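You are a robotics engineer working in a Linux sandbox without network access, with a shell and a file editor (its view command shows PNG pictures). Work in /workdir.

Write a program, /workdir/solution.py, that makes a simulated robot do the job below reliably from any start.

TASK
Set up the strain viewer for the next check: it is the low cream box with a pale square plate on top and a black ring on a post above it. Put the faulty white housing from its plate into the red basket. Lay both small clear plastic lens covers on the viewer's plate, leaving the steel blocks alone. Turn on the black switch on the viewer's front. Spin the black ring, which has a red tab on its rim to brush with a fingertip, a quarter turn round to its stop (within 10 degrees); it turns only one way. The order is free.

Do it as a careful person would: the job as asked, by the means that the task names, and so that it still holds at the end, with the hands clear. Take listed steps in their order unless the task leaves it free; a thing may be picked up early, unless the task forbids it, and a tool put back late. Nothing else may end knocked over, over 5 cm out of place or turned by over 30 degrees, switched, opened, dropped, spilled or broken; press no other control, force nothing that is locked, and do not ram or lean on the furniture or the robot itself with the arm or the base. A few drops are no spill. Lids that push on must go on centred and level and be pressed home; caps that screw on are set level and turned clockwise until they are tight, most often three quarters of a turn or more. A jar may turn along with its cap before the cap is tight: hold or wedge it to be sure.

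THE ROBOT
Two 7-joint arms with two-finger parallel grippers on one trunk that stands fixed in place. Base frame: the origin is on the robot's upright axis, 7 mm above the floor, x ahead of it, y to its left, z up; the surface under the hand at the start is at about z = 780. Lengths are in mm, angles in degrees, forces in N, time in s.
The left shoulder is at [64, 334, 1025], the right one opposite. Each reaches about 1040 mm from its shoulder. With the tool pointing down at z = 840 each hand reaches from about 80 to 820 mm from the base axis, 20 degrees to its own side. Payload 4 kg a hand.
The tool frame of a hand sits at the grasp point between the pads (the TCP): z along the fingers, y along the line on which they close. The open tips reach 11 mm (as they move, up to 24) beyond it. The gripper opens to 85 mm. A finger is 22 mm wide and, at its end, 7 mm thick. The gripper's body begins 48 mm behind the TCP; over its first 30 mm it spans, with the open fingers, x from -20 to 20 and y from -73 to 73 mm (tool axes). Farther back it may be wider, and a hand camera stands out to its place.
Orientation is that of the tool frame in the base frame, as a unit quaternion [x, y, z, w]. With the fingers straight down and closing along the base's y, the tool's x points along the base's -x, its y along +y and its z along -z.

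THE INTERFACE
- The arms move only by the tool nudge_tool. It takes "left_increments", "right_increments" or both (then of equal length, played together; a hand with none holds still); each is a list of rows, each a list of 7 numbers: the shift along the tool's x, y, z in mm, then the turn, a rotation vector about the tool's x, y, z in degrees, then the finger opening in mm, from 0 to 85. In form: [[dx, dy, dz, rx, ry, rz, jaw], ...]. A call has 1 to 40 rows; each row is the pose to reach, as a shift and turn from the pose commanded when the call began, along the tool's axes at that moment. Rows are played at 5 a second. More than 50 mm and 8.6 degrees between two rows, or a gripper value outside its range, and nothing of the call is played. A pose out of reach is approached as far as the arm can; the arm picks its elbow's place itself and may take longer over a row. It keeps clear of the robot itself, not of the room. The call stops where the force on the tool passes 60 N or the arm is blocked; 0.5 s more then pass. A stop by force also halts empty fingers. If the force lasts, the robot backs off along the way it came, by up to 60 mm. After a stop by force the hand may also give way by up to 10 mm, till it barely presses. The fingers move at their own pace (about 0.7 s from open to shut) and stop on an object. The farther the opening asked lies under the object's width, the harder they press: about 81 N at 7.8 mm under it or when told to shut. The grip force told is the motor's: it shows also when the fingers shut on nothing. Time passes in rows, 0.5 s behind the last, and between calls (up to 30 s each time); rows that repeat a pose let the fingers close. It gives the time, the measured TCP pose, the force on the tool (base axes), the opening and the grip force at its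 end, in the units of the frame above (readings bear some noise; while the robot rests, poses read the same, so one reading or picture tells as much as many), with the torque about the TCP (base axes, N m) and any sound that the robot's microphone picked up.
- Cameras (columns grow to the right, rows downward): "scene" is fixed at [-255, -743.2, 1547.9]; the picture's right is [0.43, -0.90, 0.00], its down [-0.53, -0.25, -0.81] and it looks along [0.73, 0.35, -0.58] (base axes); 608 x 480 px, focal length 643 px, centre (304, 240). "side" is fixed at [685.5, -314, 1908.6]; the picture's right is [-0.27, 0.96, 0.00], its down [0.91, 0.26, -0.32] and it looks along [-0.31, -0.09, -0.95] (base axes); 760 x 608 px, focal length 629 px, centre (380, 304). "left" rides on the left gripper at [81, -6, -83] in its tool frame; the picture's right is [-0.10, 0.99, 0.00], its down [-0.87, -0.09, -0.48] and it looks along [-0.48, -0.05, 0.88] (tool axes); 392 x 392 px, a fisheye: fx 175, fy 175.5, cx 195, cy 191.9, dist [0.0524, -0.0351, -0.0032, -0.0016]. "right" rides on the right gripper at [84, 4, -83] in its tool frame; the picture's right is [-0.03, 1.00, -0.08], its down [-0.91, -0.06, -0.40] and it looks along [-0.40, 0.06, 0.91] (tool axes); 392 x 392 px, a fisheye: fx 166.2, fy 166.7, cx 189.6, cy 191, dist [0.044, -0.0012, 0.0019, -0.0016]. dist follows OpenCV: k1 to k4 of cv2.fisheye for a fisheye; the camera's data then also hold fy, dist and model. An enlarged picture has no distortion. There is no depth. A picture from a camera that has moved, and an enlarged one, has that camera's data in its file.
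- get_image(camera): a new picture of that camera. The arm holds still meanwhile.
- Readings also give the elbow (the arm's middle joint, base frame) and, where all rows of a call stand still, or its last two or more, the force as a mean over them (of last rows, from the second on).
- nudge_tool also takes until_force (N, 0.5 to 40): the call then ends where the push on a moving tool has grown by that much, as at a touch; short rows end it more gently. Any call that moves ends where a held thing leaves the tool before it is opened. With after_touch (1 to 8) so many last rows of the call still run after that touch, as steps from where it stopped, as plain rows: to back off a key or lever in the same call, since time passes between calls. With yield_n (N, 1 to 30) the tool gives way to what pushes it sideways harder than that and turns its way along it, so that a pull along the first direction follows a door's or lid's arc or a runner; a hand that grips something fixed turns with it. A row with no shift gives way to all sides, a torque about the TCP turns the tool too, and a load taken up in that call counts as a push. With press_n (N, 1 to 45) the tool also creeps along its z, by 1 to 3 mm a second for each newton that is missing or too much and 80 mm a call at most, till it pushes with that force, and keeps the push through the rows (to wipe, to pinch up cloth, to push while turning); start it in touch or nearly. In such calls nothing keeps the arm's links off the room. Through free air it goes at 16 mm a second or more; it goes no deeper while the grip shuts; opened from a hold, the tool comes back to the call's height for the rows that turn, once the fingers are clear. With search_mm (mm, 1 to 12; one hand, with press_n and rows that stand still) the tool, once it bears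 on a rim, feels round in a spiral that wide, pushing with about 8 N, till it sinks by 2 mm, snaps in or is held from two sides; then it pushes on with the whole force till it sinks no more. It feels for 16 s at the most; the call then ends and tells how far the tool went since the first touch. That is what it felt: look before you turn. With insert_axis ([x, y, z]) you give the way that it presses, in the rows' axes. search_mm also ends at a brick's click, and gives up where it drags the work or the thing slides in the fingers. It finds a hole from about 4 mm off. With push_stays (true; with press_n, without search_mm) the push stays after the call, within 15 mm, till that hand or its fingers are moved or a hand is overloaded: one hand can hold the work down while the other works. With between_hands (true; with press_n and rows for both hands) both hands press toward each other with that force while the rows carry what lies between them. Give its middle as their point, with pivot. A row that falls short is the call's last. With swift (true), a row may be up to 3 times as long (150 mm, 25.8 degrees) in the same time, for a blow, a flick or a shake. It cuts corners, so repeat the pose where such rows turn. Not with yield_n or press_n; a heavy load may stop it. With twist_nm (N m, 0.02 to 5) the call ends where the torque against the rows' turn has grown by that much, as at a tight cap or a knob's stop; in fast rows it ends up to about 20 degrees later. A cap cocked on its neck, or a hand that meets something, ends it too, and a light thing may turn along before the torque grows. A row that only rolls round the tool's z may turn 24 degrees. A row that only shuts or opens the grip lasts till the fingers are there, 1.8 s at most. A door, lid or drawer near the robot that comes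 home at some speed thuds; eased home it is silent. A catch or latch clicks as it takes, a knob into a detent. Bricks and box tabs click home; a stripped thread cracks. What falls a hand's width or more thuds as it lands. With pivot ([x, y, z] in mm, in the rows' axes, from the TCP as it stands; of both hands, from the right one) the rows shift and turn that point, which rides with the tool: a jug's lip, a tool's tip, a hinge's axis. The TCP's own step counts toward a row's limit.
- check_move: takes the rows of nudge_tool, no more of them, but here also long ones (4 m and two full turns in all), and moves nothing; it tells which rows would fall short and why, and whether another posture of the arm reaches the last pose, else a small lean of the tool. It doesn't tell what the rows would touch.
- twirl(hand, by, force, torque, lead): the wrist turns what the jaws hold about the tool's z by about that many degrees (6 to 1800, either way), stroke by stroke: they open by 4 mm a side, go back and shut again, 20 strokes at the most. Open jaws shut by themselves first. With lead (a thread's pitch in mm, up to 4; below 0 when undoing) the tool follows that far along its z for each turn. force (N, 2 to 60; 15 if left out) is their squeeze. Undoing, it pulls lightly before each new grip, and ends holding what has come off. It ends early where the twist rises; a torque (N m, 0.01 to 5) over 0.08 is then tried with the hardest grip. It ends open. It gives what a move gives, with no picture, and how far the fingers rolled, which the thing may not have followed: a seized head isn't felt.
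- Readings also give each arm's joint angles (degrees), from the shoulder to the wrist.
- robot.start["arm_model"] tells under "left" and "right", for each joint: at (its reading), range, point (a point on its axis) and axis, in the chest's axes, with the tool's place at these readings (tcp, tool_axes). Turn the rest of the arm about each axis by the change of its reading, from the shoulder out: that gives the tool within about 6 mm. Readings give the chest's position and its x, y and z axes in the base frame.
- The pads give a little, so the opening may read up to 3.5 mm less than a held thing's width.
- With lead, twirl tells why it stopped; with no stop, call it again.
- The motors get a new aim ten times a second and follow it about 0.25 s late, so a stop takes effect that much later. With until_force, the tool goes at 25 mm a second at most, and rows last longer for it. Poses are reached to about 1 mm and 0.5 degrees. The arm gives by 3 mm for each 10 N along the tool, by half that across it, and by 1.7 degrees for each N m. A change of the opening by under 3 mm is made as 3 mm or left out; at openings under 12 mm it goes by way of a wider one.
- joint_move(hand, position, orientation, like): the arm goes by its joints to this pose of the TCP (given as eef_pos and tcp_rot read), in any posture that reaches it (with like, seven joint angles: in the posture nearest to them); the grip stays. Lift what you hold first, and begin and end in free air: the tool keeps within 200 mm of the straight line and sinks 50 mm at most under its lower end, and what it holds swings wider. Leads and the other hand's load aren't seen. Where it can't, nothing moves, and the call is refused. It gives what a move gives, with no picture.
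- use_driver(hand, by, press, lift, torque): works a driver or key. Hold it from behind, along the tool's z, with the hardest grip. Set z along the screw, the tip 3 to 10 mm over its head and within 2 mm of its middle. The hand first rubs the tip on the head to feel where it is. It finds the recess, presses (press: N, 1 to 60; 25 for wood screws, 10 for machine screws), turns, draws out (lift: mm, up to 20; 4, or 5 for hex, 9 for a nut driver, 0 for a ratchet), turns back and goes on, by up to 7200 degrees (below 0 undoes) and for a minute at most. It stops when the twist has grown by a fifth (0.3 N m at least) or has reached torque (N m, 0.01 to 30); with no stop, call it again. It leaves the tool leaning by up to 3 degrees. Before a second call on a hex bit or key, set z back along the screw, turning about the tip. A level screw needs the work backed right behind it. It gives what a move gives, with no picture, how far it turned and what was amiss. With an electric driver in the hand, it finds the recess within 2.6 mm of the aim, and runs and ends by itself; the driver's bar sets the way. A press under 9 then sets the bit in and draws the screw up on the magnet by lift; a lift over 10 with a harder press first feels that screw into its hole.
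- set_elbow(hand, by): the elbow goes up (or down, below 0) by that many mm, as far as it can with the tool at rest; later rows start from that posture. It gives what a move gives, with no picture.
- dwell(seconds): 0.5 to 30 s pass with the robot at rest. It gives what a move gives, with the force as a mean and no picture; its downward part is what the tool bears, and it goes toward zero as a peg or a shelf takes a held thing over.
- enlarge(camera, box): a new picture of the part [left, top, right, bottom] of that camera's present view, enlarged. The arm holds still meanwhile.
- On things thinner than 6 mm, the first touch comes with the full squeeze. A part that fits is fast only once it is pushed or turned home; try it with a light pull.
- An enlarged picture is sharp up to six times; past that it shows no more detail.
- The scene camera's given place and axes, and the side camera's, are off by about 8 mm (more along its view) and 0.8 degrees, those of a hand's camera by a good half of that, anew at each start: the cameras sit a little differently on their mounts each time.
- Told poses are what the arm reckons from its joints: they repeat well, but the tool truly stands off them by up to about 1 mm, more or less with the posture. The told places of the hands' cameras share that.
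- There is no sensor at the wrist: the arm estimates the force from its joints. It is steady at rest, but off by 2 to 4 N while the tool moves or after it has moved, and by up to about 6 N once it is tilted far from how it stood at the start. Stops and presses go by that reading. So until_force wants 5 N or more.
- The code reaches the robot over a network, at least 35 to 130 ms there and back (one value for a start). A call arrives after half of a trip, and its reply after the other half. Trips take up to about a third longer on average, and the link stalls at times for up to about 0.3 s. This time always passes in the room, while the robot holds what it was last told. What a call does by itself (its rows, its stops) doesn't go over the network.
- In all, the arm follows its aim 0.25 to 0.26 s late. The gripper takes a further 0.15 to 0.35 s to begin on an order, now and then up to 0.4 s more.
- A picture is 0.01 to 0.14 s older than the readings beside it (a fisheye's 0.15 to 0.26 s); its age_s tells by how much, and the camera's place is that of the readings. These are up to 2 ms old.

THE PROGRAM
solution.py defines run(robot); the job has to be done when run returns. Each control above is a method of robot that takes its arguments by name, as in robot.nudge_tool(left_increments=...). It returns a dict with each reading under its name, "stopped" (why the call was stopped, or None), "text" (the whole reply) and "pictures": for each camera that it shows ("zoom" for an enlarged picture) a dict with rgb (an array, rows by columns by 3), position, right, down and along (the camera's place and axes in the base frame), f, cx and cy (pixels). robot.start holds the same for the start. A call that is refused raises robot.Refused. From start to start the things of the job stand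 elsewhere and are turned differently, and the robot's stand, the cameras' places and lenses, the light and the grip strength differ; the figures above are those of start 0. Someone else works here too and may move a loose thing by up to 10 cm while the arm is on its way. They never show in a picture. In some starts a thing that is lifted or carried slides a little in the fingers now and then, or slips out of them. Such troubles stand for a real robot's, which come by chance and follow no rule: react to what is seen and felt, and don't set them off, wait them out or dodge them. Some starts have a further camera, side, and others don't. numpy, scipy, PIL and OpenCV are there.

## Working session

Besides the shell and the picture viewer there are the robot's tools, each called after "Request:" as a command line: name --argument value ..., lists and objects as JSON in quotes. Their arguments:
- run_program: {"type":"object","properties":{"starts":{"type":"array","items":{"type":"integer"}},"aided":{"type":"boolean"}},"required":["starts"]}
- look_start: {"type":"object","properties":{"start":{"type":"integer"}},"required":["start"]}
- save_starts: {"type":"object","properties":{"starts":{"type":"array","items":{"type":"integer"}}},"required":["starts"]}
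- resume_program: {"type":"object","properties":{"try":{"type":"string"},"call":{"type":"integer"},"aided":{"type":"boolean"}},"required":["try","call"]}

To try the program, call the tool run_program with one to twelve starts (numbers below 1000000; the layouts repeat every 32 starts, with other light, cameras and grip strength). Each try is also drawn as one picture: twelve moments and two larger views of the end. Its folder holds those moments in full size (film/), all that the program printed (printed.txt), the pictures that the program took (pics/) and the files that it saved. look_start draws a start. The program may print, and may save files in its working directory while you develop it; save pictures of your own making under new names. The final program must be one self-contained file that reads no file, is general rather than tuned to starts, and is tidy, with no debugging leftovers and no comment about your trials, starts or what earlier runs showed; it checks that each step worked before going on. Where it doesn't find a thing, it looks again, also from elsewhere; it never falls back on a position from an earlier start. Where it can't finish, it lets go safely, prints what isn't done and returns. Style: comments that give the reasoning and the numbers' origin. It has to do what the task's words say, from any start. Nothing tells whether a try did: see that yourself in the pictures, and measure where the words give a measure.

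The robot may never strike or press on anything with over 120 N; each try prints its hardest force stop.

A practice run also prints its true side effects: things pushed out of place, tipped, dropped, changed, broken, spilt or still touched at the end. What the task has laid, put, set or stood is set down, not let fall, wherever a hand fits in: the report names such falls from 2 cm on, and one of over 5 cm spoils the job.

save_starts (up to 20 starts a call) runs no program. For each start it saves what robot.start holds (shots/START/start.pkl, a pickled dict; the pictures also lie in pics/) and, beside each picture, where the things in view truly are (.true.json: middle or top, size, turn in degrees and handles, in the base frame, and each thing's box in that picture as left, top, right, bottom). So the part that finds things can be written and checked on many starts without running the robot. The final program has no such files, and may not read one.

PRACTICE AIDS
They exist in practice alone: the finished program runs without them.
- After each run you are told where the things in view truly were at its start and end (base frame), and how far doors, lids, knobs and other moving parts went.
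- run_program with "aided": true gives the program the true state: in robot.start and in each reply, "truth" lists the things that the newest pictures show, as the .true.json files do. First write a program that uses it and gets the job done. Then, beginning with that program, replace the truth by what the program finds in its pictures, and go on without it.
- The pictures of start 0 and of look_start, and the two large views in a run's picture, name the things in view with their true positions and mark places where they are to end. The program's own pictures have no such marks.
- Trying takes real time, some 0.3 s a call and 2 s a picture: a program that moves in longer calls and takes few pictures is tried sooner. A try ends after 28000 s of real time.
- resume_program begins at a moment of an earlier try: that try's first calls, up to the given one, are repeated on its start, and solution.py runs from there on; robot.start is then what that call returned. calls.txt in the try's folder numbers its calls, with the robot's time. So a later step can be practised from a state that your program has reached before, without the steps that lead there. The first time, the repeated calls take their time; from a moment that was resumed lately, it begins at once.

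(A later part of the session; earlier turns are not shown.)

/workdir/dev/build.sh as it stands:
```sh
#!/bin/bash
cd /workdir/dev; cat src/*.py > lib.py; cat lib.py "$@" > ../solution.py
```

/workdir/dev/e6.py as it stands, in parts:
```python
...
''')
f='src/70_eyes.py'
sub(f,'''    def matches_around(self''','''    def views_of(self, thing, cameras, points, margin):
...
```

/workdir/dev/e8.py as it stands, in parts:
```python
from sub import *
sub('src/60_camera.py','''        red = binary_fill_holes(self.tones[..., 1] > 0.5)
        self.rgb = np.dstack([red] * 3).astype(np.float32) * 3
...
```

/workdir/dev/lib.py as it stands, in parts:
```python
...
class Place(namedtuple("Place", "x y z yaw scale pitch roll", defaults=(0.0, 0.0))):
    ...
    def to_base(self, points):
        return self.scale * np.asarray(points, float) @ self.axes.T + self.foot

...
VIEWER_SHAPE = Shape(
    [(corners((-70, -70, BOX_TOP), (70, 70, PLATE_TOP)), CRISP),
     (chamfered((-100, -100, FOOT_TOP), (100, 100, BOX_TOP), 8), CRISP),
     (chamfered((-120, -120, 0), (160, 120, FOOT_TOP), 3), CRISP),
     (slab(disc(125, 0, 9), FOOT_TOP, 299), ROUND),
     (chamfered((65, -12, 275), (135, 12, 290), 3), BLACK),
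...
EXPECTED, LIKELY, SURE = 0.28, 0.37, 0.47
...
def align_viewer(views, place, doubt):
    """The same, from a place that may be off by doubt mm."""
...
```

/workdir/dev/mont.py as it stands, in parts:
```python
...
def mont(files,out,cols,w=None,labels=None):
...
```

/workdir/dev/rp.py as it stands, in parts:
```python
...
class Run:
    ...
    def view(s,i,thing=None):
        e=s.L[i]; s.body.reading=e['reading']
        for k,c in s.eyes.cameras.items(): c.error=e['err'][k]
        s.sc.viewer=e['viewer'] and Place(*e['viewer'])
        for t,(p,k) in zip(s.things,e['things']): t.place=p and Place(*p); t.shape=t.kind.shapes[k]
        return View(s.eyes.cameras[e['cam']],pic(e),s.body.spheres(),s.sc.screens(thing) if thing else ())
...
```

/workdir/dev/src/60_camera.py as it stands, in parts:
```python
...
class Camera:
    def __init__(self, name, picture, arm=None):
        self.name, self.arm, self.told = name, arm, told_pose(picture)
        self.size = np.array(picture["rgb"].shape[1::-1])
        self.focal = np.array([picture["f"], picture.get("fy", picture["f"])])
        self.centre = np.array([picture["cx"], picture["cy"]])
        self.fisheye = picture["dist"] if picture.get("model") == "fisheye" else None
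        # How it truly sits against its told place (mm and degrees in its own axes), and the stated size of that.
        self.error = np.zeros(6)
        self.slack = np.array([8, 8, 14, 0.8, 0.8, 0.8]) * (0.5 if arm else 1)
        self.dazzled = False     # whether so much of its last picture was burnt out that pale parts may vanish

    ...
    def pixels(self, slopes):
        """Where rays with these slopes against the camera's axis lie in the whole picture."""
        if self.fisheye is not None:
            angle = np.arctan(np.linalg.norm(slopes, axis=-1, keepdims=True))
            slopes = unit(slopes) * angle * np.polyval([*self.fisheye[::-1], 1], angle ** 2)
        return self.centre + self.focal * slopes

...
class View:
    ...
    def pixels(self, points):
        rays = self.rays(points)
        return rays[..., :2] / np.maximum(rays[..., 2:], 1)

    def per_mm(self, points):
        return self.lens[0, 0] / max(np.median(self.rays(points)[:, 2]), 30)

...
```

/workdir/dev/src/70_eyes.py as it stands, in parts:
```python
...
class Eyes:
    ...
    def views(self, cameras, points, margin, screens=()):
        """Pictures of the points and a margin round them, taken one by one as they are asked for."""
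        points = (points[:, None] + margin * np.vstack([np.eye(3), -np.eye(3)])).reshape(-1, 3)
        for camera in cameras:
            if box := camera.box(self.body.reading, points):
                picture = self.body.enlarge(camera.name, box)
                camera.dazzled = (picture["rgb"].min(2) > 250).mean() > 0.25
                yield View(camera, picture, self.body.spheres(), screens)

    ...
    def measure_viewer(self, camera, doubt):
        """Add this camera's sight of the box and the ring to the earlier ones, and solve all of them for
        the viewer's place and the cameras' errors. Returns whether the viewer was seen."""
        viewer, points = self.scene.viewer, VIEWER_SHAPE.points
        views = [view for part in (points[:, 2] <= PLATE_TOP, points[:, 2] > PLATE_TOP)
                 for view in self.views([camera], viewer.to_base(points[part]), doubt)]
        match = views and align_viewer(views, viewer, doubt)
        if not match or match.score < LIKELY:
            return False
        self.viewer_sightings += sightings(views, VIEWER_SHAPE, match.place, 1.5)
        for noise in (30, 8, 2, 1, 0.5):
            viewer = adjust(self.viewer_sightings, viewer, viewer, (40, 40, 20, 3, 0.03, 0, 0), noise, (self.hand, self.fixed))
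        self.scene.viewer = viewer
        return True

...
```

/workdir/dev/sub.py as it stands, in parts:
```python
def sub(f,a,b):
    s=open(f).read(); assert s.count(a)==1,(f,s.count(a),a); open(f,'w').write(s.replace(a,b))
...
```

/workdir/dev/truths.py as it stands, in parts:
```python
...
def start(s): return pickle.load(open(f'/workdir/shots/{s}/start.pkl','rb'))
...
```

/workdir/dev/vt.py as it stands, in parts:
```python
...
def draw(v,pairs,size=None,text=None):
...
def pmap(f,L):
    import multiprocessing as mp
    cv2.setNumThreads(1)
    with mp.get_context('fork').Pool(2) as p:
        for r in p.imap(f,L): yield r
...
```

```bash
cd /workdir/dev && grep -v -E "measure_v|set_jaw" /workdir/runs/027_start214/trace.txt | head -48 | cut -c1-150; grep -v -E "measure_v|set_jaw" /workdir/runs/027_start209/trace.txt | head -36 | cut -c1-150
```

```text
0 #1 find_viewer True  [0.69] cpu 7
31 #5   ! joint_move None F [0.6, 0.0, 0.1] w 85.1 dq 9 []
41 #26 find_anywhere False  [0.03] cpu 2
41 #29 find_near True hous at [70.2 31.6 92. ] yaw 79 sh 1 [0.45, 0.55] cpu 1
41 #29 find_anywhere True hous at [70.2 31.6 92. ] yaw 79 sh 1 [0.49, 0.45, 0.55] cpu 3
41 #63 find_near True lens at [-91.7 165.7  -0. ] yaw 126 sh 0 [0.73] cpu 0
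41 #63 find_anywhere True lens at [-91.7 165.7  -0. ] yaw 126 sh 0 29 tiles [0.73, 0.64, 0.45, 0.3] cpu 16
41 #109 find_near True lens at [-141.6 -245.3    0. ] yaw 17 sh 0 [0.43, 0.4] cpu 1
41 #109 find_anywhere True lens at [-141.6 -245.3    0. ] yaw 17 sh 0 41 tiles [0.47, 0.43, 0.4, 0.38] cpu 24
41 #126 find_anywhere False  [0.02] cpu 2
106 #145 find_anywhere False  [0.01] cpu 2
123 #160 find_near True bask at [ -9.8 315.   -0.8] yaw 178 sh 0 [0.92] cpu 0
123 #160 find_anywhere True bask at [ -9.8 315.   -0.8] yaw 178 sh 0 [0.07, 0.0, 0.91, 0.92] cpu 2
133 #162 find_near True bask at [-10.1 314.4  -0.2] yaw 358 sh 0 [0.74] cpu 0
133 #163 confirm True hous at [70.1 30.5 91.7] yaw 79 sh 1 [0.28] cpu 0
137 #167 find_near True hous at [67.2 31.5 92.1] yaw 82 sh 1 [0.28, 0.52] cpu 1
137 #167 plan_transfer 9.1 tilt 37 w 52  cpu 5
158 #168 confirm True hous at [69.3 32.3 92.5] yaw 82 sh 1 [0.37] cpu 0
163 #168 stroke 0.4  cpu 0
188 #169 confirm True bask at [ -9.7 316.   -0.8] yaw 358 sh 0 [0.3] cpu 0
191 #169   ! nudge_tool stopped in row 10 (right hand): the force on the tool changed by as much as was asked; the F [1.2, -3.4, -1.0] w 52.4 dq 0 []
191 #169 stroke 5.9  cpu 0
200 #170 find_near True hous at [ -9.8 316.5   4.1] yaw 267 sh 1 [0.6] cpu 1
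200 #171 confirm True lens at [-91.3 165.6  -0.4] yaw 126 sh 0 [0.66] cpu 0
205 #173 find_near True lens at [-91.  165.1   0.1] yaw 126 sh 0 [0.67] cpu 0
205 #173 plan_transfer None  cpu 22
205 #173 plan_transfer 7.7 tilt 5 w 38  cpu 3
240 #173   ! joint_move None F [1.5, -0.7, 0.0] w 53.2 dq 11 []
245 #174 confirm True lens at [-91.5 165.2  -0.8] yaw 126 sh 0 [0.67] cpu 0
249 #174 stroke 0.6  cpu 0
270 #174   ! nudge_tool stopped in row 10 (right hand): the force on the tool changed by as much as was asked; the F [0.2, -0.8, 0.9] w 36.5 dq 0 []
270 #174 stroke 3.6  cpu 0
280 #176 find_near True lens at [-189.5  184.9    0. ] yaw 2 sh 0 [0.85] cpu 0
280 #176 plan_transfer 6.9 tilt 37 w 58  cpu 7
301 #177 confirm True lens at [-189.9  185.3   -0.8] yaw 2 sh 0 [0.74] cpu 0
306 #177 stroke 1.1  cpu 0
323 #177   ! nudge_tool stopped in row 10 (right hand): the force on the tool changed by as much as was asked; the F [-0.3, 1.8, 1.3] w 55.9 dq 0 []
323 #177 stroke 4.0  cpu 0
340 #180 find_near True lens at [-29.3  29.   92.2] yaw 105 sh 0 [0.82] cpu 0
340 #181 confirm True lens at [-141.2 -244.7    0.3] yaw 17 sh 0 [0.53] cpu 0
353 #183 find_near True lens at [-141.8 -244.6    0.2] yaw 17 sh 0 [0.63] cpu 0
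353 #183 plan_transfer 7.1 tilt 37 w 38  cpu 13
372 #184 confirm True lens at [-141.7 -244.6   -0. ] yaw 17 sh 0 [0.64] cpu 0
377 #184 stroke 0.3  cpu 0
393 #184   ! nudge_tool stopped in row 10 (right hand): the force on the tool changed by as much as was asked; the F [-0.2, -1.4, 1.6] w 36.5 dq 0 []
393 #184 stroke 5.2  cpu 0
413 #187 find_near True lens at [ 29.9 -28.4  92.2] yaw 60 sh 0 [0.62] cpu 0
413 #189 confirm True bask at [ -9.7 315.9  -0.8] yaw 358 sh 0 [0.07, 0.51] cpu 0
0 #15 find_viewer False  12 tiles [0.36, 0.29, 0.13, 0.12] cpu 65
70 #17 find_viewer True  [0.59] cpu 5
102 #27 find_near True bask at [  4.4 331.4  -0.5] yaw 71 sh 0 [0.59] cpu 0
102 #27 find_anywhere True bask at [  4.4 331.4  -0.5] yaw 71 sh 0 [0.52, 0.59] cpu 0
102 #29 find_near True hous at [26.3 55.8 92. ] yaw 300 sh 0 [0.62] cpu 0
102 #29 find_anywhere True hous at [26.3 55.8 92. ] yaw 300 sh 0 [0.7, 0.62] cpu 2
102 #33 find_near True lens at [ -42.6 -167.7    0. ] yaw 158 sh 0 [0.62] cpu 0
102 #33 find_anywhere True lens at [ -42.6 -167.7    0. ] yaw 158 sh 0 [0.13, 0.02, 0.59, 0.62] cpu 3
102 #73 find_anywhere False  40 tiles [0.29, 0.24, 0.2, 0.2] cpu 27
102 #74 confirm True bask at [  2.9 327.   -0.3] yaw 71 sh 0 [0.58] cpu 0
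102 #75 confirm True hous at [26.2 55.6 92.1] yaw 300 sh 0 [0.62] cpu 0
144 #78 find_near True hous at [27.6 55.4 91.9] yaw 299 sh 0 [0.61] cpu 1
144 #78 plan_transfer 8.3 tilt 37 w 44  cpu 5
162 #79 confirm True hous at [27.8 56.5 91.3] yaw 300 sh 0 [0.71] cpu 0
166 #79 stroke 0.4  cpu 0
182 #80 confirm True bask at [  3.9 328.7  -0.3] yaw 71 sh 0 [0.32] cpu 0
185 #80   ! nudge_tool stopped in row 10 (right hand): the force on the tool changed by as much as was asked; the F [0.5, -0.4, 0.6] w 44.4 dq 0 []
185 #80 stroke 4.0  cpu 0
197 #83 find_near True hous at [ 20.5 321.6   3.8] yaw 342 sh 0 [0.91] cpu 0
197 #85 confirm True lens at [ -42.7 -167.8    0.4] yaw 158 sh 0 [0.0, 0.65] cpu 0
207 #88 find_near True lens at [ -42.1 -167.5   -0.1] yaw 157 sh 0 [0.47, 0.47] cpu 1
207 #88 plan_transfer 7.8 tilt 37 w 49  cpu 11
226 #89 confirm True lens at [ -42.1 -167.5   -0.8] yaw 158 sh 0 [0.62] cpu 0
231 #89 stroke 0.5  cpu 0
245 #89   ! nudge_tool stopped in row 10 (right hand): the force on the tool changed by as much as was asked; the F [-0.6, -0.4, 1.1] w 48.0 dq 0 []
245 #89 stroke 4.2  cpu 0
256 #93 find_near True lens at [-29.1 -29.7  92. ] yaw 165 sh 0 [0.46, 0.42] cpu 1
261 #135 find_anywhere False  37 tiles [0.27, 0.21, 0.18, 0.18] cpu 23
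297 #178 find_near True lens at [362.9 245.4   0. ] yaw 168 sh 0 [0.07, 0.38] cpu 1
297 #178 find_anywhere True lens at [362.9 245.4   0. ] yaw 168 sh 0 40 tiles [0.41, 0.38, 0.36, 0.24] cpu 26
333 #178   ! joint_move None F [-1.1, 0.9, 1.0] w 85.1 dq 9 []
339 #180 find_near True lens at [363.2 245.5   0.1] yaw 169 sh 0 [0.61] cpu 0
339 #180 plan_transfer 7.2 tilt 44 w 33  cpu 9
362 #181 confirm True lens at [363.3 245.6  -0.1] yaw 169 sh 0 [0.44] cpu 0
367 #181 stroke 0.8  cpu 0
386 #181   ! nudge_tool stopped in row 10 (right hand): the force on the tool changed by as much as was asked; the F [0.8, 0.6, 2.1] w 31.2 dq 0 []
```

```bash
cd /workdir/dev && cat > glare.py <<'E'


# ---- development: synthetic overexposure of the hand cameras or of the fixed camera ----
run_dbg=run
def run(robot):
    P=robot.start['pictures']; which=('left','right') if int(robot.start['right_eef_pos'][0])%2 else ('scene',)
    gain={}
    print('glare on',which)
    class R:
        Refused=robot.Refused
        def __getattr__(s,n): return getattr(robot,n)
        def enlarge(s,camera,box):
            r=robot.enlarge(camera=camera,box=box)
            if camera in which:
                z=r['pictures']['zoom']; g=gain.setdefault(camera,290/np.percentile(z['rgb'].mean(2),75))
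                z['rgb']=np.clip(z['rgb']*g,0,255).astype(np.uint8)
            return r
    run_dbg(R())
E
./build.sh dbg.py glare.py
```

```text
(no output)
```

Request:
run_program --starts '[200,201,202,204,205,208,210,211]' --aided true

```text
start 200: the program ran to its end; ended at 360 s after 257 calls; force stops 0; side effects: none; picture: runs/028_start200/film.png
truly, at the start (base frame, mm): faulty housing middle [444.0, -672.0, 958.0], turned -30.0 degrees; reject basket middle [323.0, -277.0, 883.0], turned -88.0 degrees; sample lens cover middle [278.0, -647.0, 860.0], turned 139.0 degrees; strain viewer stage top [489.0, -603.0, 947.0], turned -91.0 degrees; dull lens cover middle [850.0, -319.0, 860.0], turned -31.0 degrees; strain viewer switch middle [372.0, -602.0, 906.0], turned to 0.0 degrees (shut 0.0, open 90.0); strain viewer filter ring middle [481.0, -603.0, 1146.0], turned to 0.0 degrees (shut 0.0, open 90.0); light booth light selector middle [496.0, 309.0, 1318.0], turned to 0.0 degrees (shut 0.0, open 120.0); colour record sheet middle [355.0, 466.0, 852.0], its own corners [[274.0, 569.0, 852.0], [291.0, 352.0, 852.0], [436.0, 363.0, 852.0], [419.0, 580.0, 852.0]], 100% lying open; thickness gauge plunger middle [477.0, -33.0, 1114.0], slid to -0.0 (shut 0.0, open 47.0)
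truly, at the end (base frame, mm): faulty housing middle [323.0, -278.0, 865.0], turned 160.0 degrees; reject basket middle [323.0, -277.0, 883.0], turned -88.0 degrees; sample lens cover middle [458.0, -632.0, 955.0], turned 119.0 degrees; strain viewer stage top [489.0, -603.0, 947.0], turned -91.0 degrees; dull lens cover middle [520.0, -574.0, 955.0], turned -106.0 degrees; strain viewer switch middle [372.0, -602.0, 906.0], turned to 90.0 degrees (shut 0.0, open 90.0); strain viewer filter ring middle [484.0, -606.0, 1146.0], turned to 90.0 degrees (shut 0.0, open 90.0); light booth light selector middle [496.0, 309.0, 1318.0], turned to 0.0 degrees (shut 0.0, open 120.0); colour record sheet middle [355.0, 466.0, 852.0], its own corners [[274.0, 569.0, 852.0], [291.0, 352.0, 852.0], [436.0, 363.0, 852.0], [419.0, 580.0, 852.0]], 100% lying open; thickness gauge plunger middle [477.0, -33.0, 1114.0], slid to -0.0 (shut 0.0, open 47.0)
truly, parts that move: strain viewer switch turns from 0 (shut) to 90 (open) degrees: 0 at the start, 0 to 90 on the way, 90 at the end; strain viewer filter ring turns from 0 (shut) to 90 (open) degrees: 0 at the start, 0 to 90 on the way, 90 at the end; light booth light selector turns from 0 (shut) to 120 (open) degrees: 0 at the start, 0 to 0 on the way, 0 at the end; thickness gauge plunger slides from 0 (shut) to 47 (open) mm: -0 at the start, -0 to -0 on the way, -0 at the end; test bench third drawer slides from 0 (shut) to 357 (open) mm: 0 at the start, 0 to 0 on the way, 0 at the end
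glare on ('scene',)
The strain viewer is set up.

start 201: the program ran to its end; ended at 365 s after 257 calls; force stops 0; side effects: none; picture: runs/028_start201/film.png
truly, at the start (base frame, mm): faulty housing middle [571.0, -580.0, 989.0], turned -110.0 degrees; reject basket middle [449.0, -197.0, 913.0], turned -1.0 degrees; sample lens cover middle [594.0, -769.0, 888.0], turned 62.0 degrees; strain viewer stage top [623.0, -505.0, 978.0], turned -85.0 degrees; dull lens cover middle [889.0, -331.0, 888.0], turned -160.0 degrees; strain viewer switch middle [502.0, -515.0, 936.0], turned to 0.0 degrees (shut 0.0, open 90.0); strain viewer filter ring middle [615.0, -506.0, 1184.0], turned to 0.0 degrees (shut 0.0, open 90.0); thickness gauge plunger middle [557.0, 80.0, 1150.0], slid to -0.0 (shut 0.0, open 48.0); colour record sheet middle [383.0, 581.0, 880.0], its own corners [[291.0, 679.0, 880.0], [329.0, 458.0, 880.0], [476.0, 483.0, 880.0], [438.0, 704.0, 880.0]], 100% lying open
truly, at the end (base frame, mm): faulty housing middle [446.0, -215.0, 894.0], turned -92.0 degrees; reject basket middle [449.0, -197.0, 913.0], turned -1.0 degrees; sample lens cover middle [595.0, -540.0, 987.0], turned 110.0 degrees; strain viewer stage top [623.0, -505.0, 978.0], turned -85.0 degrees; dull lens cover middle [651.0, -468.0, 987.0], turned 99.0 degrees; strain viewer switch middle [502.0, -515.0, 936.0], turned to 90.0 degrees (shut 0.0, open 90.0); strain viewer filter ring middle [618.0, -508.0, 1184.0], turned to 90.0 degrees (shut 0.0, open 90.0); thickness gauge plunger middle [557.0, 80.0, 1150.0], slid to -0.0 (shut 0.0, open 48.0); colour record sheet middle [383.0, 581.0, 880.0], its own corners [[291.0, 679.0, 880.0],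 [329.0, 458.0, 880.0], [476.0, 483.0, 880.0], [438.0, 704.0, 880.0]], 100% lying open
truly, parts that move: strain viewer switch turns from 0 (shut) to 90 (open) degrees: 0 at the start, 0 to 90 on the way, 90 at the end; strain viewer filter ring turns from 0 (shut) to 90 (open) degrees: 0 at the start, 0 to 90 on the way, 90 at the end; thickness gauge plunger slides from 0 (shut) to 48 (open) mm: -0 at the start, -0 to -0 on the way, -0 at the end; test bench third drawer slides from 0 (shut) to 369 (open) mm: 0 at the start, 0 to 0 on the way, 0 at the end; light booth light selector turns from 0 (shut) to 120 (open) degrees: 0 at the start, 0 to 0 on the way, 0 at the end
glare on ('scene',)
The strain viewer is set up.

start 202: the program ran to its end; ended at 313 s after 194 calls; force stops 0; side effects: none; picture: runs/028_start202/film.png
truly, at the start (base frame, mm): faulty housing middle [474.0, -502.0, 895.0], turned 116.0 degrees; reject basket middle [396.0, -274.0, 826.0], turned -86.0 degrees; sample lens cover middle [277.0, -590.0, 804.0], turned -166.0 degrees; strain viewer stage top [494.0, -562.0, 885.0], turned -89.0 degrees; dull lens cover middle [692.0, -521.0, 804.0], turned -81.0 degrees; strain viewer switch middle [385.0, -564.0, 846.0], turned to 0.0 degrees (shut 0.0, open 90.0); strain viewer filter ring middle [487.0, -562.0, 1071.0], turned to 0.0 degrees (shut 0.0, open 90.0); thickness gauge plunger middle [468.0, -31.0, 1040.0], slid to -0.0 (shut 0.0, open 43.0); light booth light selector middle [476.0, 288.0, 1231.0], turned to 0.0 degrees (shut 0.0, open 120.0)
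truly, at the end (base frame, mm): faulty housing middle [394.0, -270.0, 809.0], turned 5.0 degrees; reject basket middle [396.0, -274.0, 826.0], turned -86.0 degrees; sample lens cover middle [468.0, -590.0, 893.0], turned -149.0 degrees; strain viewer stage top [494.0, -562.0, 885.0], turned -89.0 degrees; dull lens cover middle [522.0, -531.0, 893.0], turned -104.0 degrees; strain viewer switch middle [385.0, -564.0, 846.0], turned to 90.0 degrees (shut 0.0, open 90.0); strain viewer filter ring middle [489.0, -564.0, 1071.0], turned to 90.0 degrees (shut 0.0, open 90.0); light booth light selector middle [476.0, 288.0, 1231.0], turned to 0.0 degrees (shut 0.0, open 120.0)
truly, parts that move: strain viewer switch turns from 0 (shut) to 90 (open) degrees: 0 at the start, 0 to 90 on the way, 90 at the end; strain viewer filter ring turns from 0 (shut) to 90 (open) degrees: 0 at the start, 0 to 90 on the way, 90 at the end; thickness gauge plunger slides from 0 (shut) to 43 (open) mm: -0 at the start, -0 to -0 on the way, -0 at the end; light booth light selector turns from 0 (shut) to 120 (open) degrees: 0 at the start, 0 to 0 on the way, 0 at the end; test bench third drawer slides from 0 (shut) to 333 (open) mm: 0 at the start, 0 to 0 on the way, 0 at the end
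glare on ('scene',)
The strain viewer is set up.

start 204: the program ran to its end; ended at 69 s after 40 calls; force stops 0; side effects: none; picture: runs/028_start204/film.png
truly, at the start (base frame, mm): faulty housing middle [439.0, -612.0, 855.0], turned 172.0 degrees; reject basket middle [416.0, -371.0, 789.0], turned 10.0 degrees; sample lens cover middle [336.0, -785.0, 768.0], turned -53.0 degrees; strain viewer stage top [492.0, -637.0, 846.0], turned -96.0 degrees; dull lens cover middle [706.0, -528.0, 768.0], turned 72.0 degrees; strain viewer switch middle [388.0, -627.0, 809.0], turned to 0.0 degrees (shut 0.0, open 90.0); strain viewer filter ring middle [485.0, -636.0, 1024.0], turned to 0.0 degrees (shut 0.0, open 90.0); thickness gauge plunger middle [527.0, -127.0, 995.0], slid to -0.0 (shut 0.0, open 42.0); light booth light selector middle [571.0, 177.0, 1178.0], turned to 0.0 degrees (shut 0.0, open 120.0)
truly, at the end (base frame, mm): faulty housing middle [439.0, -612.0, 855.0], turned 172.0 degrees; reject basket middle [416.0, -371.0, 789.0], turned 10.0 degrees; sample lens cover middle [336.0, -785.0, 768.0], turned -53.0 degrees; strain viewer stage top [492.0, -637.0, 846.0], turned -96.0 degrees; dull lens cover middle [706.0, -528.0, 768.0], turned 72.0 degrees; strain viewer switch middle [388.0, -627.0, 809.0], turned to 0.0 degrees (shut 0.0, open 90.0); strain viewer filter ring middle [485.0, -636.0, 1024.0], turned to 0.0 degrees (shut 0.0, open 90.0); light booth light selector middle [571.0, 177.0, 1178.0], turned to 0.0 degrees (shut 0.0, open 120.0); thickness gauge plunger middle [527.0, -127.0, 995.0], slid to -0.0 (shut 0.0, open 42.0); duster middle [727.0, -317.0, 761.0], its own corners [[812.0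, -243.0, 761.0], [657.0, -233.0, 761.0], [645.0, -388.0, 761.0], [801.0, -398.0, 761.0]], 100% lying open; colour record sheet middle [457.0, 328.0, 761.0], its own corners [[393.0, 426.0, 761.0], [391.0, 231.0, 761.0], [521.0, 230.0, 761.0], [523.0, 425.0, 761.0]], 100% lying open
truly, parts that move: strain viewer switch turns from 0 (shut) to 90 (open) degrees: 0 at the start, 0 to 0 on the way, 0 at the end; strain viewer filter ring turns from 0 (shut) to 90 (open) degrees: 0 at the start, 0 to 0 on the way, 0 at the end; thickness gauge plunger slides from 0 (shut) to 42 (open) mm: -0 at the start, -0 to -0 on the way, -0 at the end; light booth light selector turns from 0 (shut) to 120 (open) degrees: 0 at the start, 0 to 0 on the way, 0 at the end; test bench third drawer slides from 0 (shut) to 320 (open) mm: 0 at the start, 0 to 0 on the way, 0 at the end
glare on ('left', 'right')
Could not survey the bench: the strain viewer can't be measured.
Not done: put the faulty housing into the basket; lay one lens cover on the plate; lay the other lens cover on the plate; spin the ring to its stop; turn on the switch.

start 205: the program ran to its end; ended at 326 s after 204 calls; force stops 0; side effects: none; picture: runs/028_start205/film.png
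truly, at the start (base frame, mm): faulty housing middle [547.0, -574.0, 878.0], turned -101.0 degrees; reject basket middle [431.0, -288.0, 809.0], turned 164.0 degrees; sample lens cover middle [329.0, -846.0, 788.0], turned -25.0 degrees; strain viewer stage top [511.0, -613.0, 868.0], turned -92.0 degrees; dull lens cover middle [758.0, -458.0, 788.0], turned -20.0 degrees; strain viewer switch middle [403.0, -609.0, 830.0], turned to 0.0 degrees (shut 0.0, open 90.0); strain viewer filter ring middle [504.0, -613.0, 1053.0], turned to 0.0 degrees (shut 0.0, open 90.0); thickness gauge plunger middle [517.0, -83.0, 1023.0], slid to -0.0 (shut 0.0, open 43.0); light booth light selector middle [544.0, 234.0, 1213.0], turned to 0.0 degrees (shut 0.0, open 120.0)
truly, at the end (base frame, mm): faulty housing middle [431.0, -288.0, 792.0], turned 164.0 degrees; reject basket middle [431.0, -288.0, 809.0], turned 164.0 degrees; sample lens cover middle [538.0, -643.0, 876.0], turned 42.0 degrees; strain viewer stage top [511.0, -613.0, 868.0], turned -92.0 degrees; dull lens cover middle [485.0, -584.0, 876.0], turned -77.0 degrees; strain viewer switch middle [403.0, -609.0, 830.0], turned to 90.0 degrees (shut 0.0, open 90.0); strain viewer filter ring middle [506.0, -615.0, 1053.0], turned to 90.0 degrees (shut 0.0, open 90.0); light booth light selector middle [544.0, 234.0, 1213.0], turned to 0.0 degrees (shut 0.0, open 120.0); colour record sheet middle [418.0, 384.0, 780.0], its own corners [[346.0, 481.0, 780.0], [355.0, 279.0, 780.0], [490.0, 286.0, 780.0], [480.0, 488.0, 780.0]], 100% lying open
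truly, parts that move: strain viewer switch turns from 0 (shut) to 90 (open) degrees: 0 at the start, 0 to 90 on the way, 90 at the end; strain viewer filter ring turns from 0 (shut) to 90 (open) degrees: 0 at the start, 0 to 90 on the way, 90 at the end; thickness gauge plunger slides from 0 (shut) to 43 (open) mm: -0 at the start, -0 to -0 on the way, -0 at the end; light booth light selector turns from 0 (shut) to 120 (open) degrees: 0 at the start, 0 to 0 on the way, 0 at the end; test bench third drawer slides from 0 (shut) to 332 (open) mm: 0 at the start, 0 to 0 on the way, 0 at the end
glare on ('scene',)
The strain viewer is set up.

start 208: the program ran to its end; ended at 353 s after 238 calls; force stops 0; side effects: none; picture: runs/028_start208/film.png
truly, at the start (base frame, mm): faulty housing middle [567.0, -714.0, 881.0], turned 61.0 degrees; reject basket middle [436.0, -439.0, 813.0], turned -129.0 degrees; sample lens cover middle [522.0, -944.0, 792.0], turned 47.0 degrees; strain viewer stage top [504.0, -704.0, 871.0], turned -89.0 degrees; dull lens cover middle [817.0, -607.0, 792.0], turned 94.0 degrees; strain viewer switch middle [398.0, -706.0, 834.0], turned to 0.0 degrees (shut 0.0, open 90.0); strain viewer filter ring middle [497.0, -704.0, 1053.0], turned to 0.0 degrees (shut 0.0, open 90.0); light booth light selector middle [484.0, 127.0, 1210.0], turned to 0.0 degrees (shut 0.0, open 120.0); thickness gauge plunger middle [477.0, -185.0, 1023.0], slid to -0.0 (shut 0.0, open 43.0)
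truly, at the end (base frame, mm): faulty housing middle [422.0, -429.0, 797.0], turned 160.0 degrees; reject basket middle [436.0, -439.0, 813.0], turned -129.0 degrees; sample lens cover middle [479.0, -731.0, 879.0], turned 116.0 degrees; strain viewer stage top [504.0, -704.0, 871.0], turned -89.0 degrees; dull lens cover middle [531.0, -679.0, 879.0], turned 72.0 degrees; strain viewer switch middle [398.0, -706.0, 834.0], turned to 90.0 degrees (shut 0.0, open 90.0); strain viewer filter ring middle [500.0, -706.0, 1053.0], turned to 90.0 degrees (shut 0.0, open 90.0); light booth light selector middle [484.0, 127.0, 1210.0], turned to 0.0 degrees (shut 0.0, open 120.0); thickness gauge plunger middle [477.0, -185.0, 1023.0], slid to -0.0 (shut 0.0, open 43.0); colour record sheet middle [351.0, 266.0, 785.0], its own corners [[275.0, 358.0, 785.0], [296.0, 161.0, 785.0], [428.0, 175.0, 785.0], [406.0, 372.0, 785.0]], 100% lying open
truly, parts that move: strain viewer switch turns from 0 (shut) to 90 (open) degrees: 0 at the start, 0 to 90 on the way, 90 at the end; strain viewer filter ring turns from 0 (shut) to 90 (open) degrees: 0 at the start, 0 to 90 on the way, 90 at the end; light booth light selector turns from 0 (shut) to 120 (open) degrees: 0 at the start, 0 to 0 on the way, 0 at the end; thickness gauge plunger slides from 0 (shut) to 43 (open) mm: -0 at the start, -0 to -0 on the way, -0 at the end; test bench third drawer slides from 0 (shut) to 325 (open) mm: 0 at the start, 0 to 0 on the way, 0 at the end
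glare on ('scene',)
The strain viewer is set up.

start 210: the program ran to its end; ended at 308 s after 185 calls; force stops 0; side effects: none; picture: runs/028_start210/film.png
truly, at the start (base frame, mm): faulty housing middle [547.0, -695.0, 890.0], turned 59.0 degrees; reject basket middle [567.0, -304.0, 821.0], turned -176.0 degrees; sample lens cover middle [646.0, -882.0, 800.0], turned -171.0 degrees; strain viewer stage top [586.0, -669.0, 880.0], turned -89.0 degrees; dull lens cover middle [756.0, -465.0, 800.0], turned -150.0 degrees; strain viewer switch middle [478.0, -671.0, 842.0], turned to 0.0 degrees (shut 0.0, open 90.0); strain viewer filter ring middle [579.0, -669.0, 1064.0], turned to 0.0 degrees (shut 0.0, open 90.0); thickness gauge plunger middle [559.0, -143.0, 1034.0], slid to -0.0 (shut 0.0, open 43.0)
truly, at the end (base frame, mm): faulty housing middle [568.0, -307.0, 805.0], turned 94.0 degrees; reject basket middle [567.0, -304.0, 821.0], turned -176.0 degrees; sample lens cover middle [559.0, -696.0, 888.0], turned -149.0 degrees; strain viewer stage top [586.0, -669.0, 880.0], turned -89.0 degrees; dull lens cover middle [613.0, -639.0, 888.0], turned -179.0 degrees; strain viewer switch middle [478.0, -671.0, 842.0], turned to 90.0 degrees (shut 0.0, open 90.0); strain viewer filter ring middle [581.0, -671.0, 1064.0], turned to 90.0 degrees (shut 0.0, open 90.0); colour record sheet middle [432.0, 313.0, 793.0], its own corners [[355.0, 406.0, 792.0], [376.0, 206.0, 792.0], [509.0, 221.0, 792.0], [488.0, 420.0, 792.0]], 100% lying open
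truly, parts that move: strain viewer switch turns from 0 (shut) to 90 (open) degrees: 0 at the start, 0 to 90 on the way, 90 at the end; strain viewer filter ring turns from 0 (shut) to 90 (open) degrees: 0 at the start, 0 to 90 on the way, 90 at the end; thickness gauge plunger slides from 0 (shut) to 43 (open) mm: -0 at the start, -0 to -0 on the way, -0 at the end; test bench third drawer slides from 0 (shut) to 329 (open) mm: 0 at the start, 0 to 0 on the way, 0 at the end
glare on ('scene',)
The strain viewer is set up.

start 211: the program ran to its end; ended at 505 s after 439 calls; force stops 0; side effects: none; picture: runs/028_start211/film.png
truly, at the start (base frame, mm): faulty housing middle [601.0, -600.0, 863.0], turned 53.0 degrees; reject basket middle [458.0, -376.0, 797.0], turned -86.0 degrees; sample lens cover middle [489.0, -639.0, 776.0], turned -18.0 degrees; strain viewer stage top [628.0, -578.0, 854.0], turned -83.0 degrees; dull lens cover middle [645.0, -206.0, 776.0], turned -67.0 degrees; strain viewer switch middle [523.0, -591.0, 817.0], turned to 0.0 degrees (shut 0.0, open 90.0); strain viewer filter ring middle [621.0, -579.0, 1034.0], turned to 0.0 degrees (shut 0.0, open 90.0); thickness gauge plunger middle [552.0, -70.0, 1004.0], slid to -0.0 (shut 0.0, open 42.0)
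truly, at the end (base frame, mm): faulty housing middle [457.0, -374.0, 780.0], turned 94.0 degrees; reject basket middle [458.0, -376.0, 797.0], turned -86.0 degrees; sample lens cover middle [597.0, -554.0, 862.0], turned -8.0 degrees; strain viewer stage top [628.0, -578.0, 854.0], turned -83.0 degrees; dull lens cover middle [657.0, -601.0, 862.0], turned -57.0 degrees; strain viewer switch middle [523.0, -591.0, 817.0], turned to 90.0 degrees (shut 0.0, open 90.0); strain viewer filter ring middle [624.0, -581.0, 1034.0], turned to 90.0 degrees (shut 0.0, open 90.0)
truly, parts that move: strain viewer switch turns from 0 (shut) to 90 (open) degrees: 0 at the start, 0 to 90 on the way, 90 at the end; strain viewer filter ring turns from 0 (shut) to 90 (open) degrees: 0 at the start, 0 to 90 on the way, 90 at the end; thickness gauge plunger slides from 0 (shut) to 42 (open) mm: -0 at the start, -0 to -0 on the way, -0 at the end; test bench third drawer slides from 0 (shut) to 322 (open) mm: 0 at the start, 0 to 0 on the way, 0 at the end
glare on ('left', 'right')
Trying again: the lens cover isn't seen where it was.
The strain viewer is set up.
```

```bash
cd /workdir/dev && export OMP_NUM_THREADS=1 OPENBLAS_NUM_THREADS=1 && cut -c1-200 /workdir/runs/028_start204/trace.txt; grep -E "measure_v" /workdir/runs/028_start211/trace.txt | cut -c1-180 | head -8; grep -E "find_near|confirm" /workdir/runs/028_start211/trace.txt | cut -c1-150 | head -40; cat > t1.py <<'E'
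from rp import *
r=Run('028_start204'); I=[]; g=None
for i,e in enumerate(r.L[:14]):
    if e['cam']!='right': continue
    v=r.view(i); g=g or 290/np.percentile(v.rgb.mean(2),75); v.rgb=np.clip(v.rgb*g,0,255)
    I.append(draw(v,[],380,str(i)))
print(g)
mont(I[:8],'m1.png',4)
E
python3 t1.py
```

```text
0 #1 find_viewer True ERR [18.7 -3.2  2.7] 0.4 0.003 [0.59] cpu 6
14 #3 measure_viewer False right [ 510.7 -640.2  763.1  354.4] 0.931 ERR [18.7 -3.2  2.7] 0.4 0.003 cam [0. 0. 0. 0. 0. 0.] [0.34] cpu 1
20 #5 measure_viewer False right [ 510.7 -640.2  763.1  354.4] 0.931 ERR [18.7 -3.2  2.7] 0.4 0.003 cam [0. 0. 0. 0. 0. 0.] [0.27] cpu 1
28 #7 measure_viewer True right [ 491.  -635.5  755.   354.8] 0.927 ERR [-1.   1.5 -5.7] 0.8 -0.001 cam [ 0.  -0.   0.  -0.1 -0.3  0. ] [0.43] cpu 1
39 #9 measure_viewer False right [ 491.  -635.5  755.   354.8] 0.927 ERR [-1.   1.5 -5.7] 0.8 -0.001 cam [ 0.  -0.   0.  -0.1 -0.3  0. ] [0.35] cpu 0
48 #11 measure_viewer False right [ 491.  -635.5  755.   354.8] 0.927 ERR [-1.   1.5 -5.7] 0.8 -0.001 cam [ 0.  -0.   0.  -0.1 -0.3  0. ] [0.25] cpu 0
58 #13 measure_viewer True right [ 492.6 -636.6  752.5  354.7] 0.942 ERR [ 0.6  0.4 -6.9] 0.7 0.014 cam [-0.2 -1.9 -0.4 -0.  -0.   0.3] [0.37] cpu 0
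69 #15 measure_viewer False right [ 492.6 -636.6  752.5  354.7] 0.942 ERR [ 0.6  0.4 -6.9] 0.7 0.014 cam [-0.2 -1.9 -0.4 -0.  -0.   0.3] [0.35] cpu 0
14 #3 measure_viewer True right [ 631.4 -577.7  765.5    7. ] 0.933 ERR [ 3.4  0.3 -2.7] -0.0 -0.004 cam [-0.  -0.   0.  -0.3 -0.2 -0.3] [0.39] cpu 1
22 #5 measure_viewer True right [ 625.7 -576.7  771.3    6.8] 0.921 ERR [-2.3  1.3  2. ] -0.2 -0.016 cam [ 0.2 -0.   0.2  0.  -0.3 -0. ] [0.37] cpu 0
30 #7 measure_viewer True right [ 626.2 -577.4  771.6    6.7] 0.918 ERR [-1.8  0.6  2. ] -0.3 -0.019 cam [ 1.1 -1.5  0.5 -0.2 -0.4 -0.1] [0.47] cpu 0
30 #9 measure_viewer True scene [ 626.3 -577.4  769.8    6.7] 0.929 ERR [-1.7  0.6  1.2] -0.3 -0.008 cam [2.7 0.9 8.3 0.3 0.2 0.2] [0.74] cpu 1
53 #36 measure_viewer False right [ 626.3 -577.4  769.8    6.7] 0.929 ERR [-1.7  0.6  1.2] -0.3 -0.008 cam [ 1.1 -0.1 -4.2 -0.2 -0.4 -0.1] [0.3] cpu 0
104 #43 measure_viewer True right [ 626.2 -577.4  769.3    6.7] 0.931 ERR [-1.8  0.6  0.9] -0.3 -0.005 cam [ 1.   0.7 -5.2 -0.2 -0.4 -0.1] [0.6] cpu 0
109 #46 measure_viewer True right [ 626.2 -577.6  768.9    6.7] 0.933 ERR [-1.8  0.4  0.8] -0.3 -0.003 cam [ 1.7  1.4 -5.6 -0.1 -0.4 -0.2] [0.59] cpu 0
141 #105 measure_viewer True right [ 626.5 -577.7  769.2    6.8] 0.932 ERR [-1.5  0.3  0.9] -0.2 -0.005 cam [ 0.6  0.3 -5.7 -0.2 -0.3 -0.2] [0.5] cpu 0
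30 #11 find_near True bask at [-159.2  232.8   -0.2] yaw 87 sh 0 ERR [-3.8 -4.   1.6] -0.5 tilt 0 [0.57] cpu 0
30 #14 find_near True hous at [-32.1 -20.1  92. ] yaw 46 sh 0 ERR [-2.2  0.6  1.2] -0.1 tilt 0 [0.61] cpu 1
30 #19 find_near True lens at [-155.8  -47.2    0. ] yaw 155 sh 0 ERR [-1.3  1.1  1.8] 0.1 tilt 0 [0.61] cpu 0
30 #32 find_near True lens at [ 63.9 393.6   0. ] yaw 106 sh 0 ERR [-2.5 -1.5  1.8] -0.5 tilt 0 [0.73] cpu 0
30 #33 confirm True bask at [-156.   234.6   -1.5] yaw 88 sh 0 ERR [-1.  -2.   0.4] 0.3 tilt 0 [0.6] cpu 0
30 #34 confirm True hous at [-33.2 -20.9  92. ] yaw 47 sh 0 ERR [-3.1 -0.3  1.2] 0.3 tilt 0 [0.35] cpu 0
53 #40 find_near True hous at [-32.9 -24.   92.1] yaw 47 sh 0 ERR [-2.5 -3.1  1.2] 0.2 tilt 0 [0.38, 0.0, 0.44] cpu 2
74 #41 confirm True hous at [-32.9 -24.   91.7] yaw 46 sh 0 ERR [-2.5 -3.1  0.9] 0.1 tilt 0 [0.31] cpu 0
92 #42 confirm True bask at [-155.6  234.6   -1.7] yaw 87 sh 0 ERR [-0.7 -2.   0.2] -0.1 tilt 0 [0.32] cpu 0
104 #44 find_near True hous at [-156.4  237.1    3.9] yaw 87 sh 0 ERR [-1.1 -1.2  1.9] -0.2 tilt 0 [0.58] cpu 0
104 #45 confirm True lens at [-155.4  -47.1    0.5] yaw 155 sh 0 ERR [-1.3  1.1  1.8] 0.1 tilt 0 [0.6] cpu 0
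109 #50 find_near False lens at [-155.   -46.7    0.9] yaw 155 sh 0 ERR [-1.3  1.1  1.8] 0.1 tilt 0 [0.19, 0.0, 0.2] cpu 1
141 #109 find_near False lens at [-155.6  -46.4    0.6] yaw 155 sh 0 ERR [-1.3  1.1  1.8] 0.1 tilt 0 [0.32, 0.0, 0.13] cpu 1
177 #162 find_near False lens at [-155.6  -46.4    0.6] yaw 155 sh 0 ERR [-1.3  1.1  1.8] 0.1 tilt 0 [0.31, 0.0, 0.22] cpu 1
208 #253 find_near True lens at [-155.9  -47.2    0.1] yaw 155 sh 0 ERR [-1.4  0.3  1.2] 0.1 tilt 0 [0.57] cpu 0
249 #256 find_near True lens at [-155.8  -47.2    0. ] yaw 155 sh 0 ERR [-1.4  0.3  1.1] 0.1 tilt 0 [0.4, 0.56] cpu 1
266 #257 confirm True lens at [-155.5  -48.7    0.4] yaw 155 sh 0 ERR [-0.9 -1.1  1.3] -0.3 tilt 0 [0.46] cpu 0
297 #263 find_near True lens at [-33.4  30.1  92. ] yaw 165 sh 1 ERR [-4.4  0.2  0.9] -0.3 tilt 0 [0.03, 0.47, 0.09, 0.4] cpu 2
297 #265 confirm False lens at [ 63.9 392.6   0.6] yaw 106 sh 0 ERR [-2.5 -1.5  1.8] -0.5 tilt 0 [0.0, 0.0] cpu 0
304 #267 find_near True lens at [ 63.3 392.7  -0. ] yaw 106 sh 1 ERR [-2.7 -1.8  1.1] -0.3 tilt 0 [0.62] cpu 0
331 #269 confirm False lens at [ 63.3 392.7  -0. ] yaw 106 sh 1 ERR [-2.7 -1.8  1.1] -0.3 tilt 0 [-0.02, 0.0] cpu 0
336 #270 find_near True lens at [ 66.  392.9  -0. ] yaw 106 sh 0 ERR [-0.3 -1.3  1.2] -0.1 tilt 0 [0.66] cpu 0
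364 #272 confirm True lens at [ 66.  392.9  -0. ] yaw 106 sh 0 ERR [-0.3 -1.3  1.2] -0.1 tilt 0 [0.28, 0.69] cpu 0
423 #276 find_near True lens at [ 28.4 -28.   92. ] yaw 116 sh 0 ERR [-0.6 -0.1  0.9] -0.6 tilt 0 [0.29, 0.65] cpu 1
423 #277 confirm True bask at [-154.6  233.9   -0.4] yaw 87 sh 0 ERR [ 0.5 -2.5  0.8] -0.6 tilt 0 [0.77] cpu 0
423 #278 confirm True hous at [-156.2  237.6    3.7] yaw 87 sh 0 ERR [-0.3 -1.3  1.6] -0.2 tilt 0 [0.54] cpu 0
423 #280 confirm True lens at [-33.7  30.4  92.1] yaw 165 sh 1 ERR [-4.4  0.2  0.9] -0.3 tilt 0 [0.16, 0.47] cpu 0
423 #281 confirm True lens at [ 28.4 -28.4  92.1] yaw 115 sh 0 ERR [-0.6 -0.4  0.9] -1.2 tilt 0 [0.38] cpu 0
2.0185614
```

View /workdir/dev/m1.png

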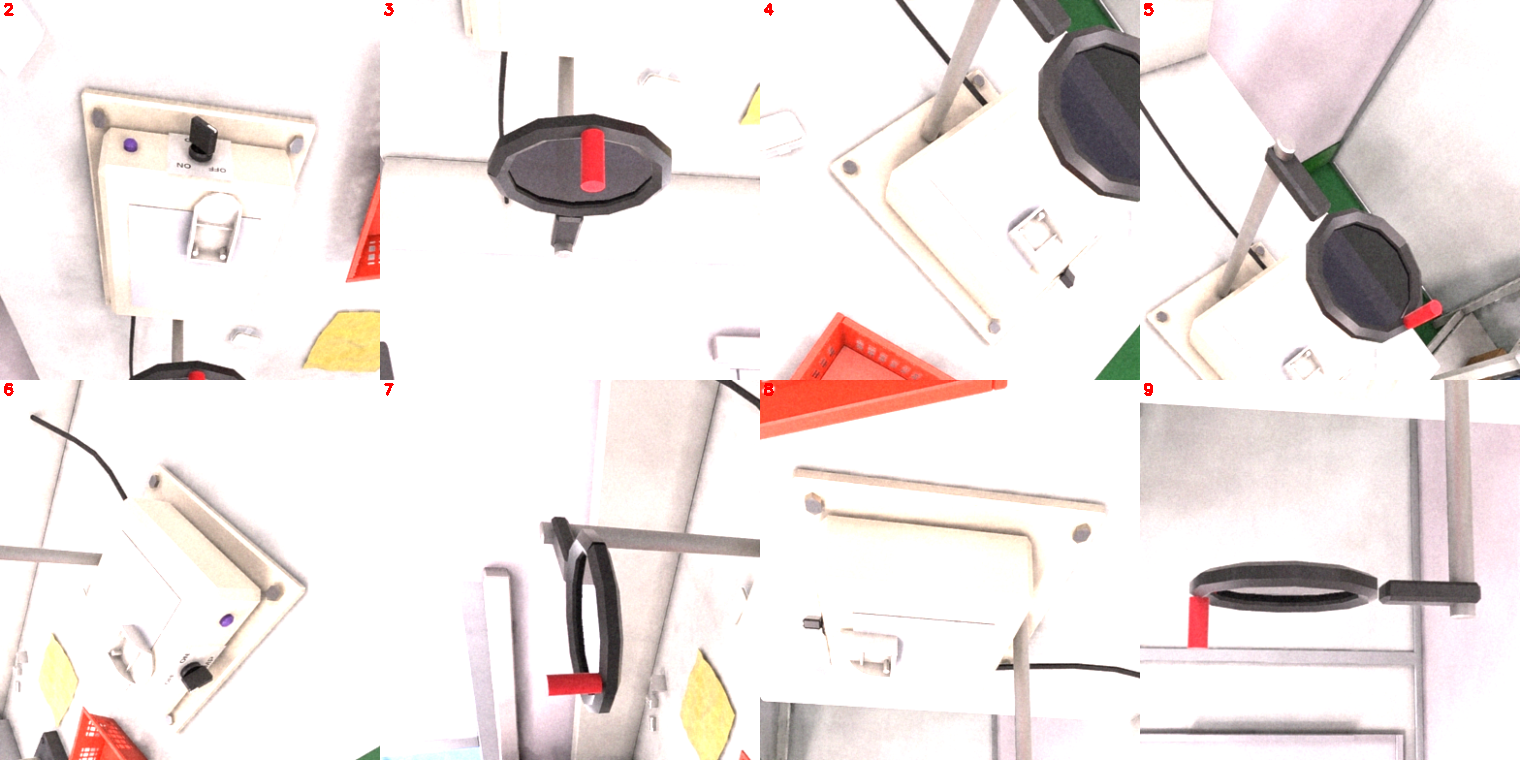

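```bash
cd /workdir/dev && export OMP_NUM_THREADS=1 OPENBLAS_NUM_THREADS=1 && cat > e.py <<'E'
from sub import *
sub('src/60_camera.py','''whether so much of its last picture was burnt out that pale parts may vanish''','''whether a quarter of a picture has been burnt out, so that pale parts may vanish''')
sub('src/70_eyes.py','''camera.dazzled = (picture''','''camera.dazzled |= (picture''')
sub('src/70_eyes.py','''match.score < LIKELY:''','''match.score < (EXPECTED if camera.dazzled else LIKELY):''')
E
python3 e.py && ./build.sh dbg.py && cat > t1.py <<'E'
from rp import *
def one(run):
    r=Run(run); out=[]; g=None
    idx=[i for i,e in enumerate(r.L) if e['viewer'] and e['cam'] in('left','right')][:6]
    for i in idx[::2]:
        V=[r.view(i),r.view(i+1)]; p=r.sc.viewer; d=70 if i==idx[0] else 30
        m0=align_viewer(V,p,d)
        V=[r.view(i),r.view(i+1)]
        for v in V: g=g or 290/np.percentile(v.rgb.mean(2),75); v.rgb=np.clip(v.rgb*g,0,255).round()
        m=align_viewer(V,p,d); P=VIEWER_SHAPE.points
        e=np.median(np.linalg.norm(V[0].pixels(m.place.to_base(P))-V[0].pixels(m0.place.to_base(P)),axis=1))/V[0].per_mm(m.place.to_base(P))
        out.append(f'{m0.score:.2f}>{m.score:.2f} e{e:.1f} w{(V[0].rgb.min(2)>250).mean():.2f}')
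    return run,out
for o in pmap(one,[d.split('/')[-1] for d in sorted(glob.glob('/workdir/runs/028_*')+glob.glob('/workdir/runs/024_*5?'))]): print(*o)
E
python3 t1.py
```

```text
024_start150 ['0.69>0.61 e0.1 w0.60', '0.69>0.68 e0.0 w0.03', '0.70>0.52 e3.9 w0.20']
024_start153 ['0.64>0.62 e0.0 w0.38', '0.75>0.69 e0.0 w0.22', '0.74>0.67 e0.0 w0.26']
024_start154 ['0.62>0.63 e0.1 w0.44', '0.60>0.61 e0.0 w0.36', '0.57>0.53 e0.1 w0.51']
024_start155 ['0.61>0.61 e0.5 w0.17', '0.71>0.64 e0.1 w0.16', '0.61>0.60 e0.2 w0.02']
024_start156 ['0.70>0.39 e3.1 w0.61', '0.66>0.58 e0.1 w0.32', '0.73>0.63 e0.1 w0.17']
024_start157 ['0.64>0.36 e3.9 w0.63', '0.66>0.42 e0.8 w0.35', '0.68>0.57 e0.0 w0.37']
024_start158 ['0.65>0.54 e0.1 w0.67', '0.55>0.58 e0.1 w0.41', '0.64>0.56 e0.1 w0.53']
024_start159 ['0.70>0.69 e0.1 w0.36', '0.70>0.62 e0.1 w0.36', '0.69>0.69 e0.1 w0.10']
028_start200 ['0.55>0.44 e0.0 w0.57', '0.61>0.56 e0.1 w0.30', '0.68>0.54 e0.0 w0.44']
028_start201 ['0.68>0.55 e0.0 w0.70', '0.74>0.68 e0.1 w0.53', '0.66>0.52 e0.0 w0.49']
028_start202 ['0.64>0.55 e0.1 w0.61', '0.72>0.63 e0.0 w0.45', '0.72>0.63 e0.1 w0.44']
028_start204 ['0.61>0.34 e5.0 w0.59', '0.52>0.27 e2.9 w0.70', '0.61>0.39 e2.4 w0.78']
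028_start205 ['0.61>0.56 e0.2 w0.61', '0.77>0.57 e0.2 w0.60', '0.68>0.57 e0.1 w0.54']
028_start208 ['0.45>0.41 e0.1 w0.66', '0.66>0.41 e2.9 w0.56', '0.70>0.55 e0.1 w0.65']
028_start210 ['0.67>0.52 e0.1 w0.58', '0.73>0.58 e0.2 w0.58', '0.69>0.57 e0.2 w0.62']
028_start211 ['0.62>0.39 e0.6 w0.57', '0.62>0.37 e3.0 w0.62', '0.70>0.47 e0.2 w0.61']
```

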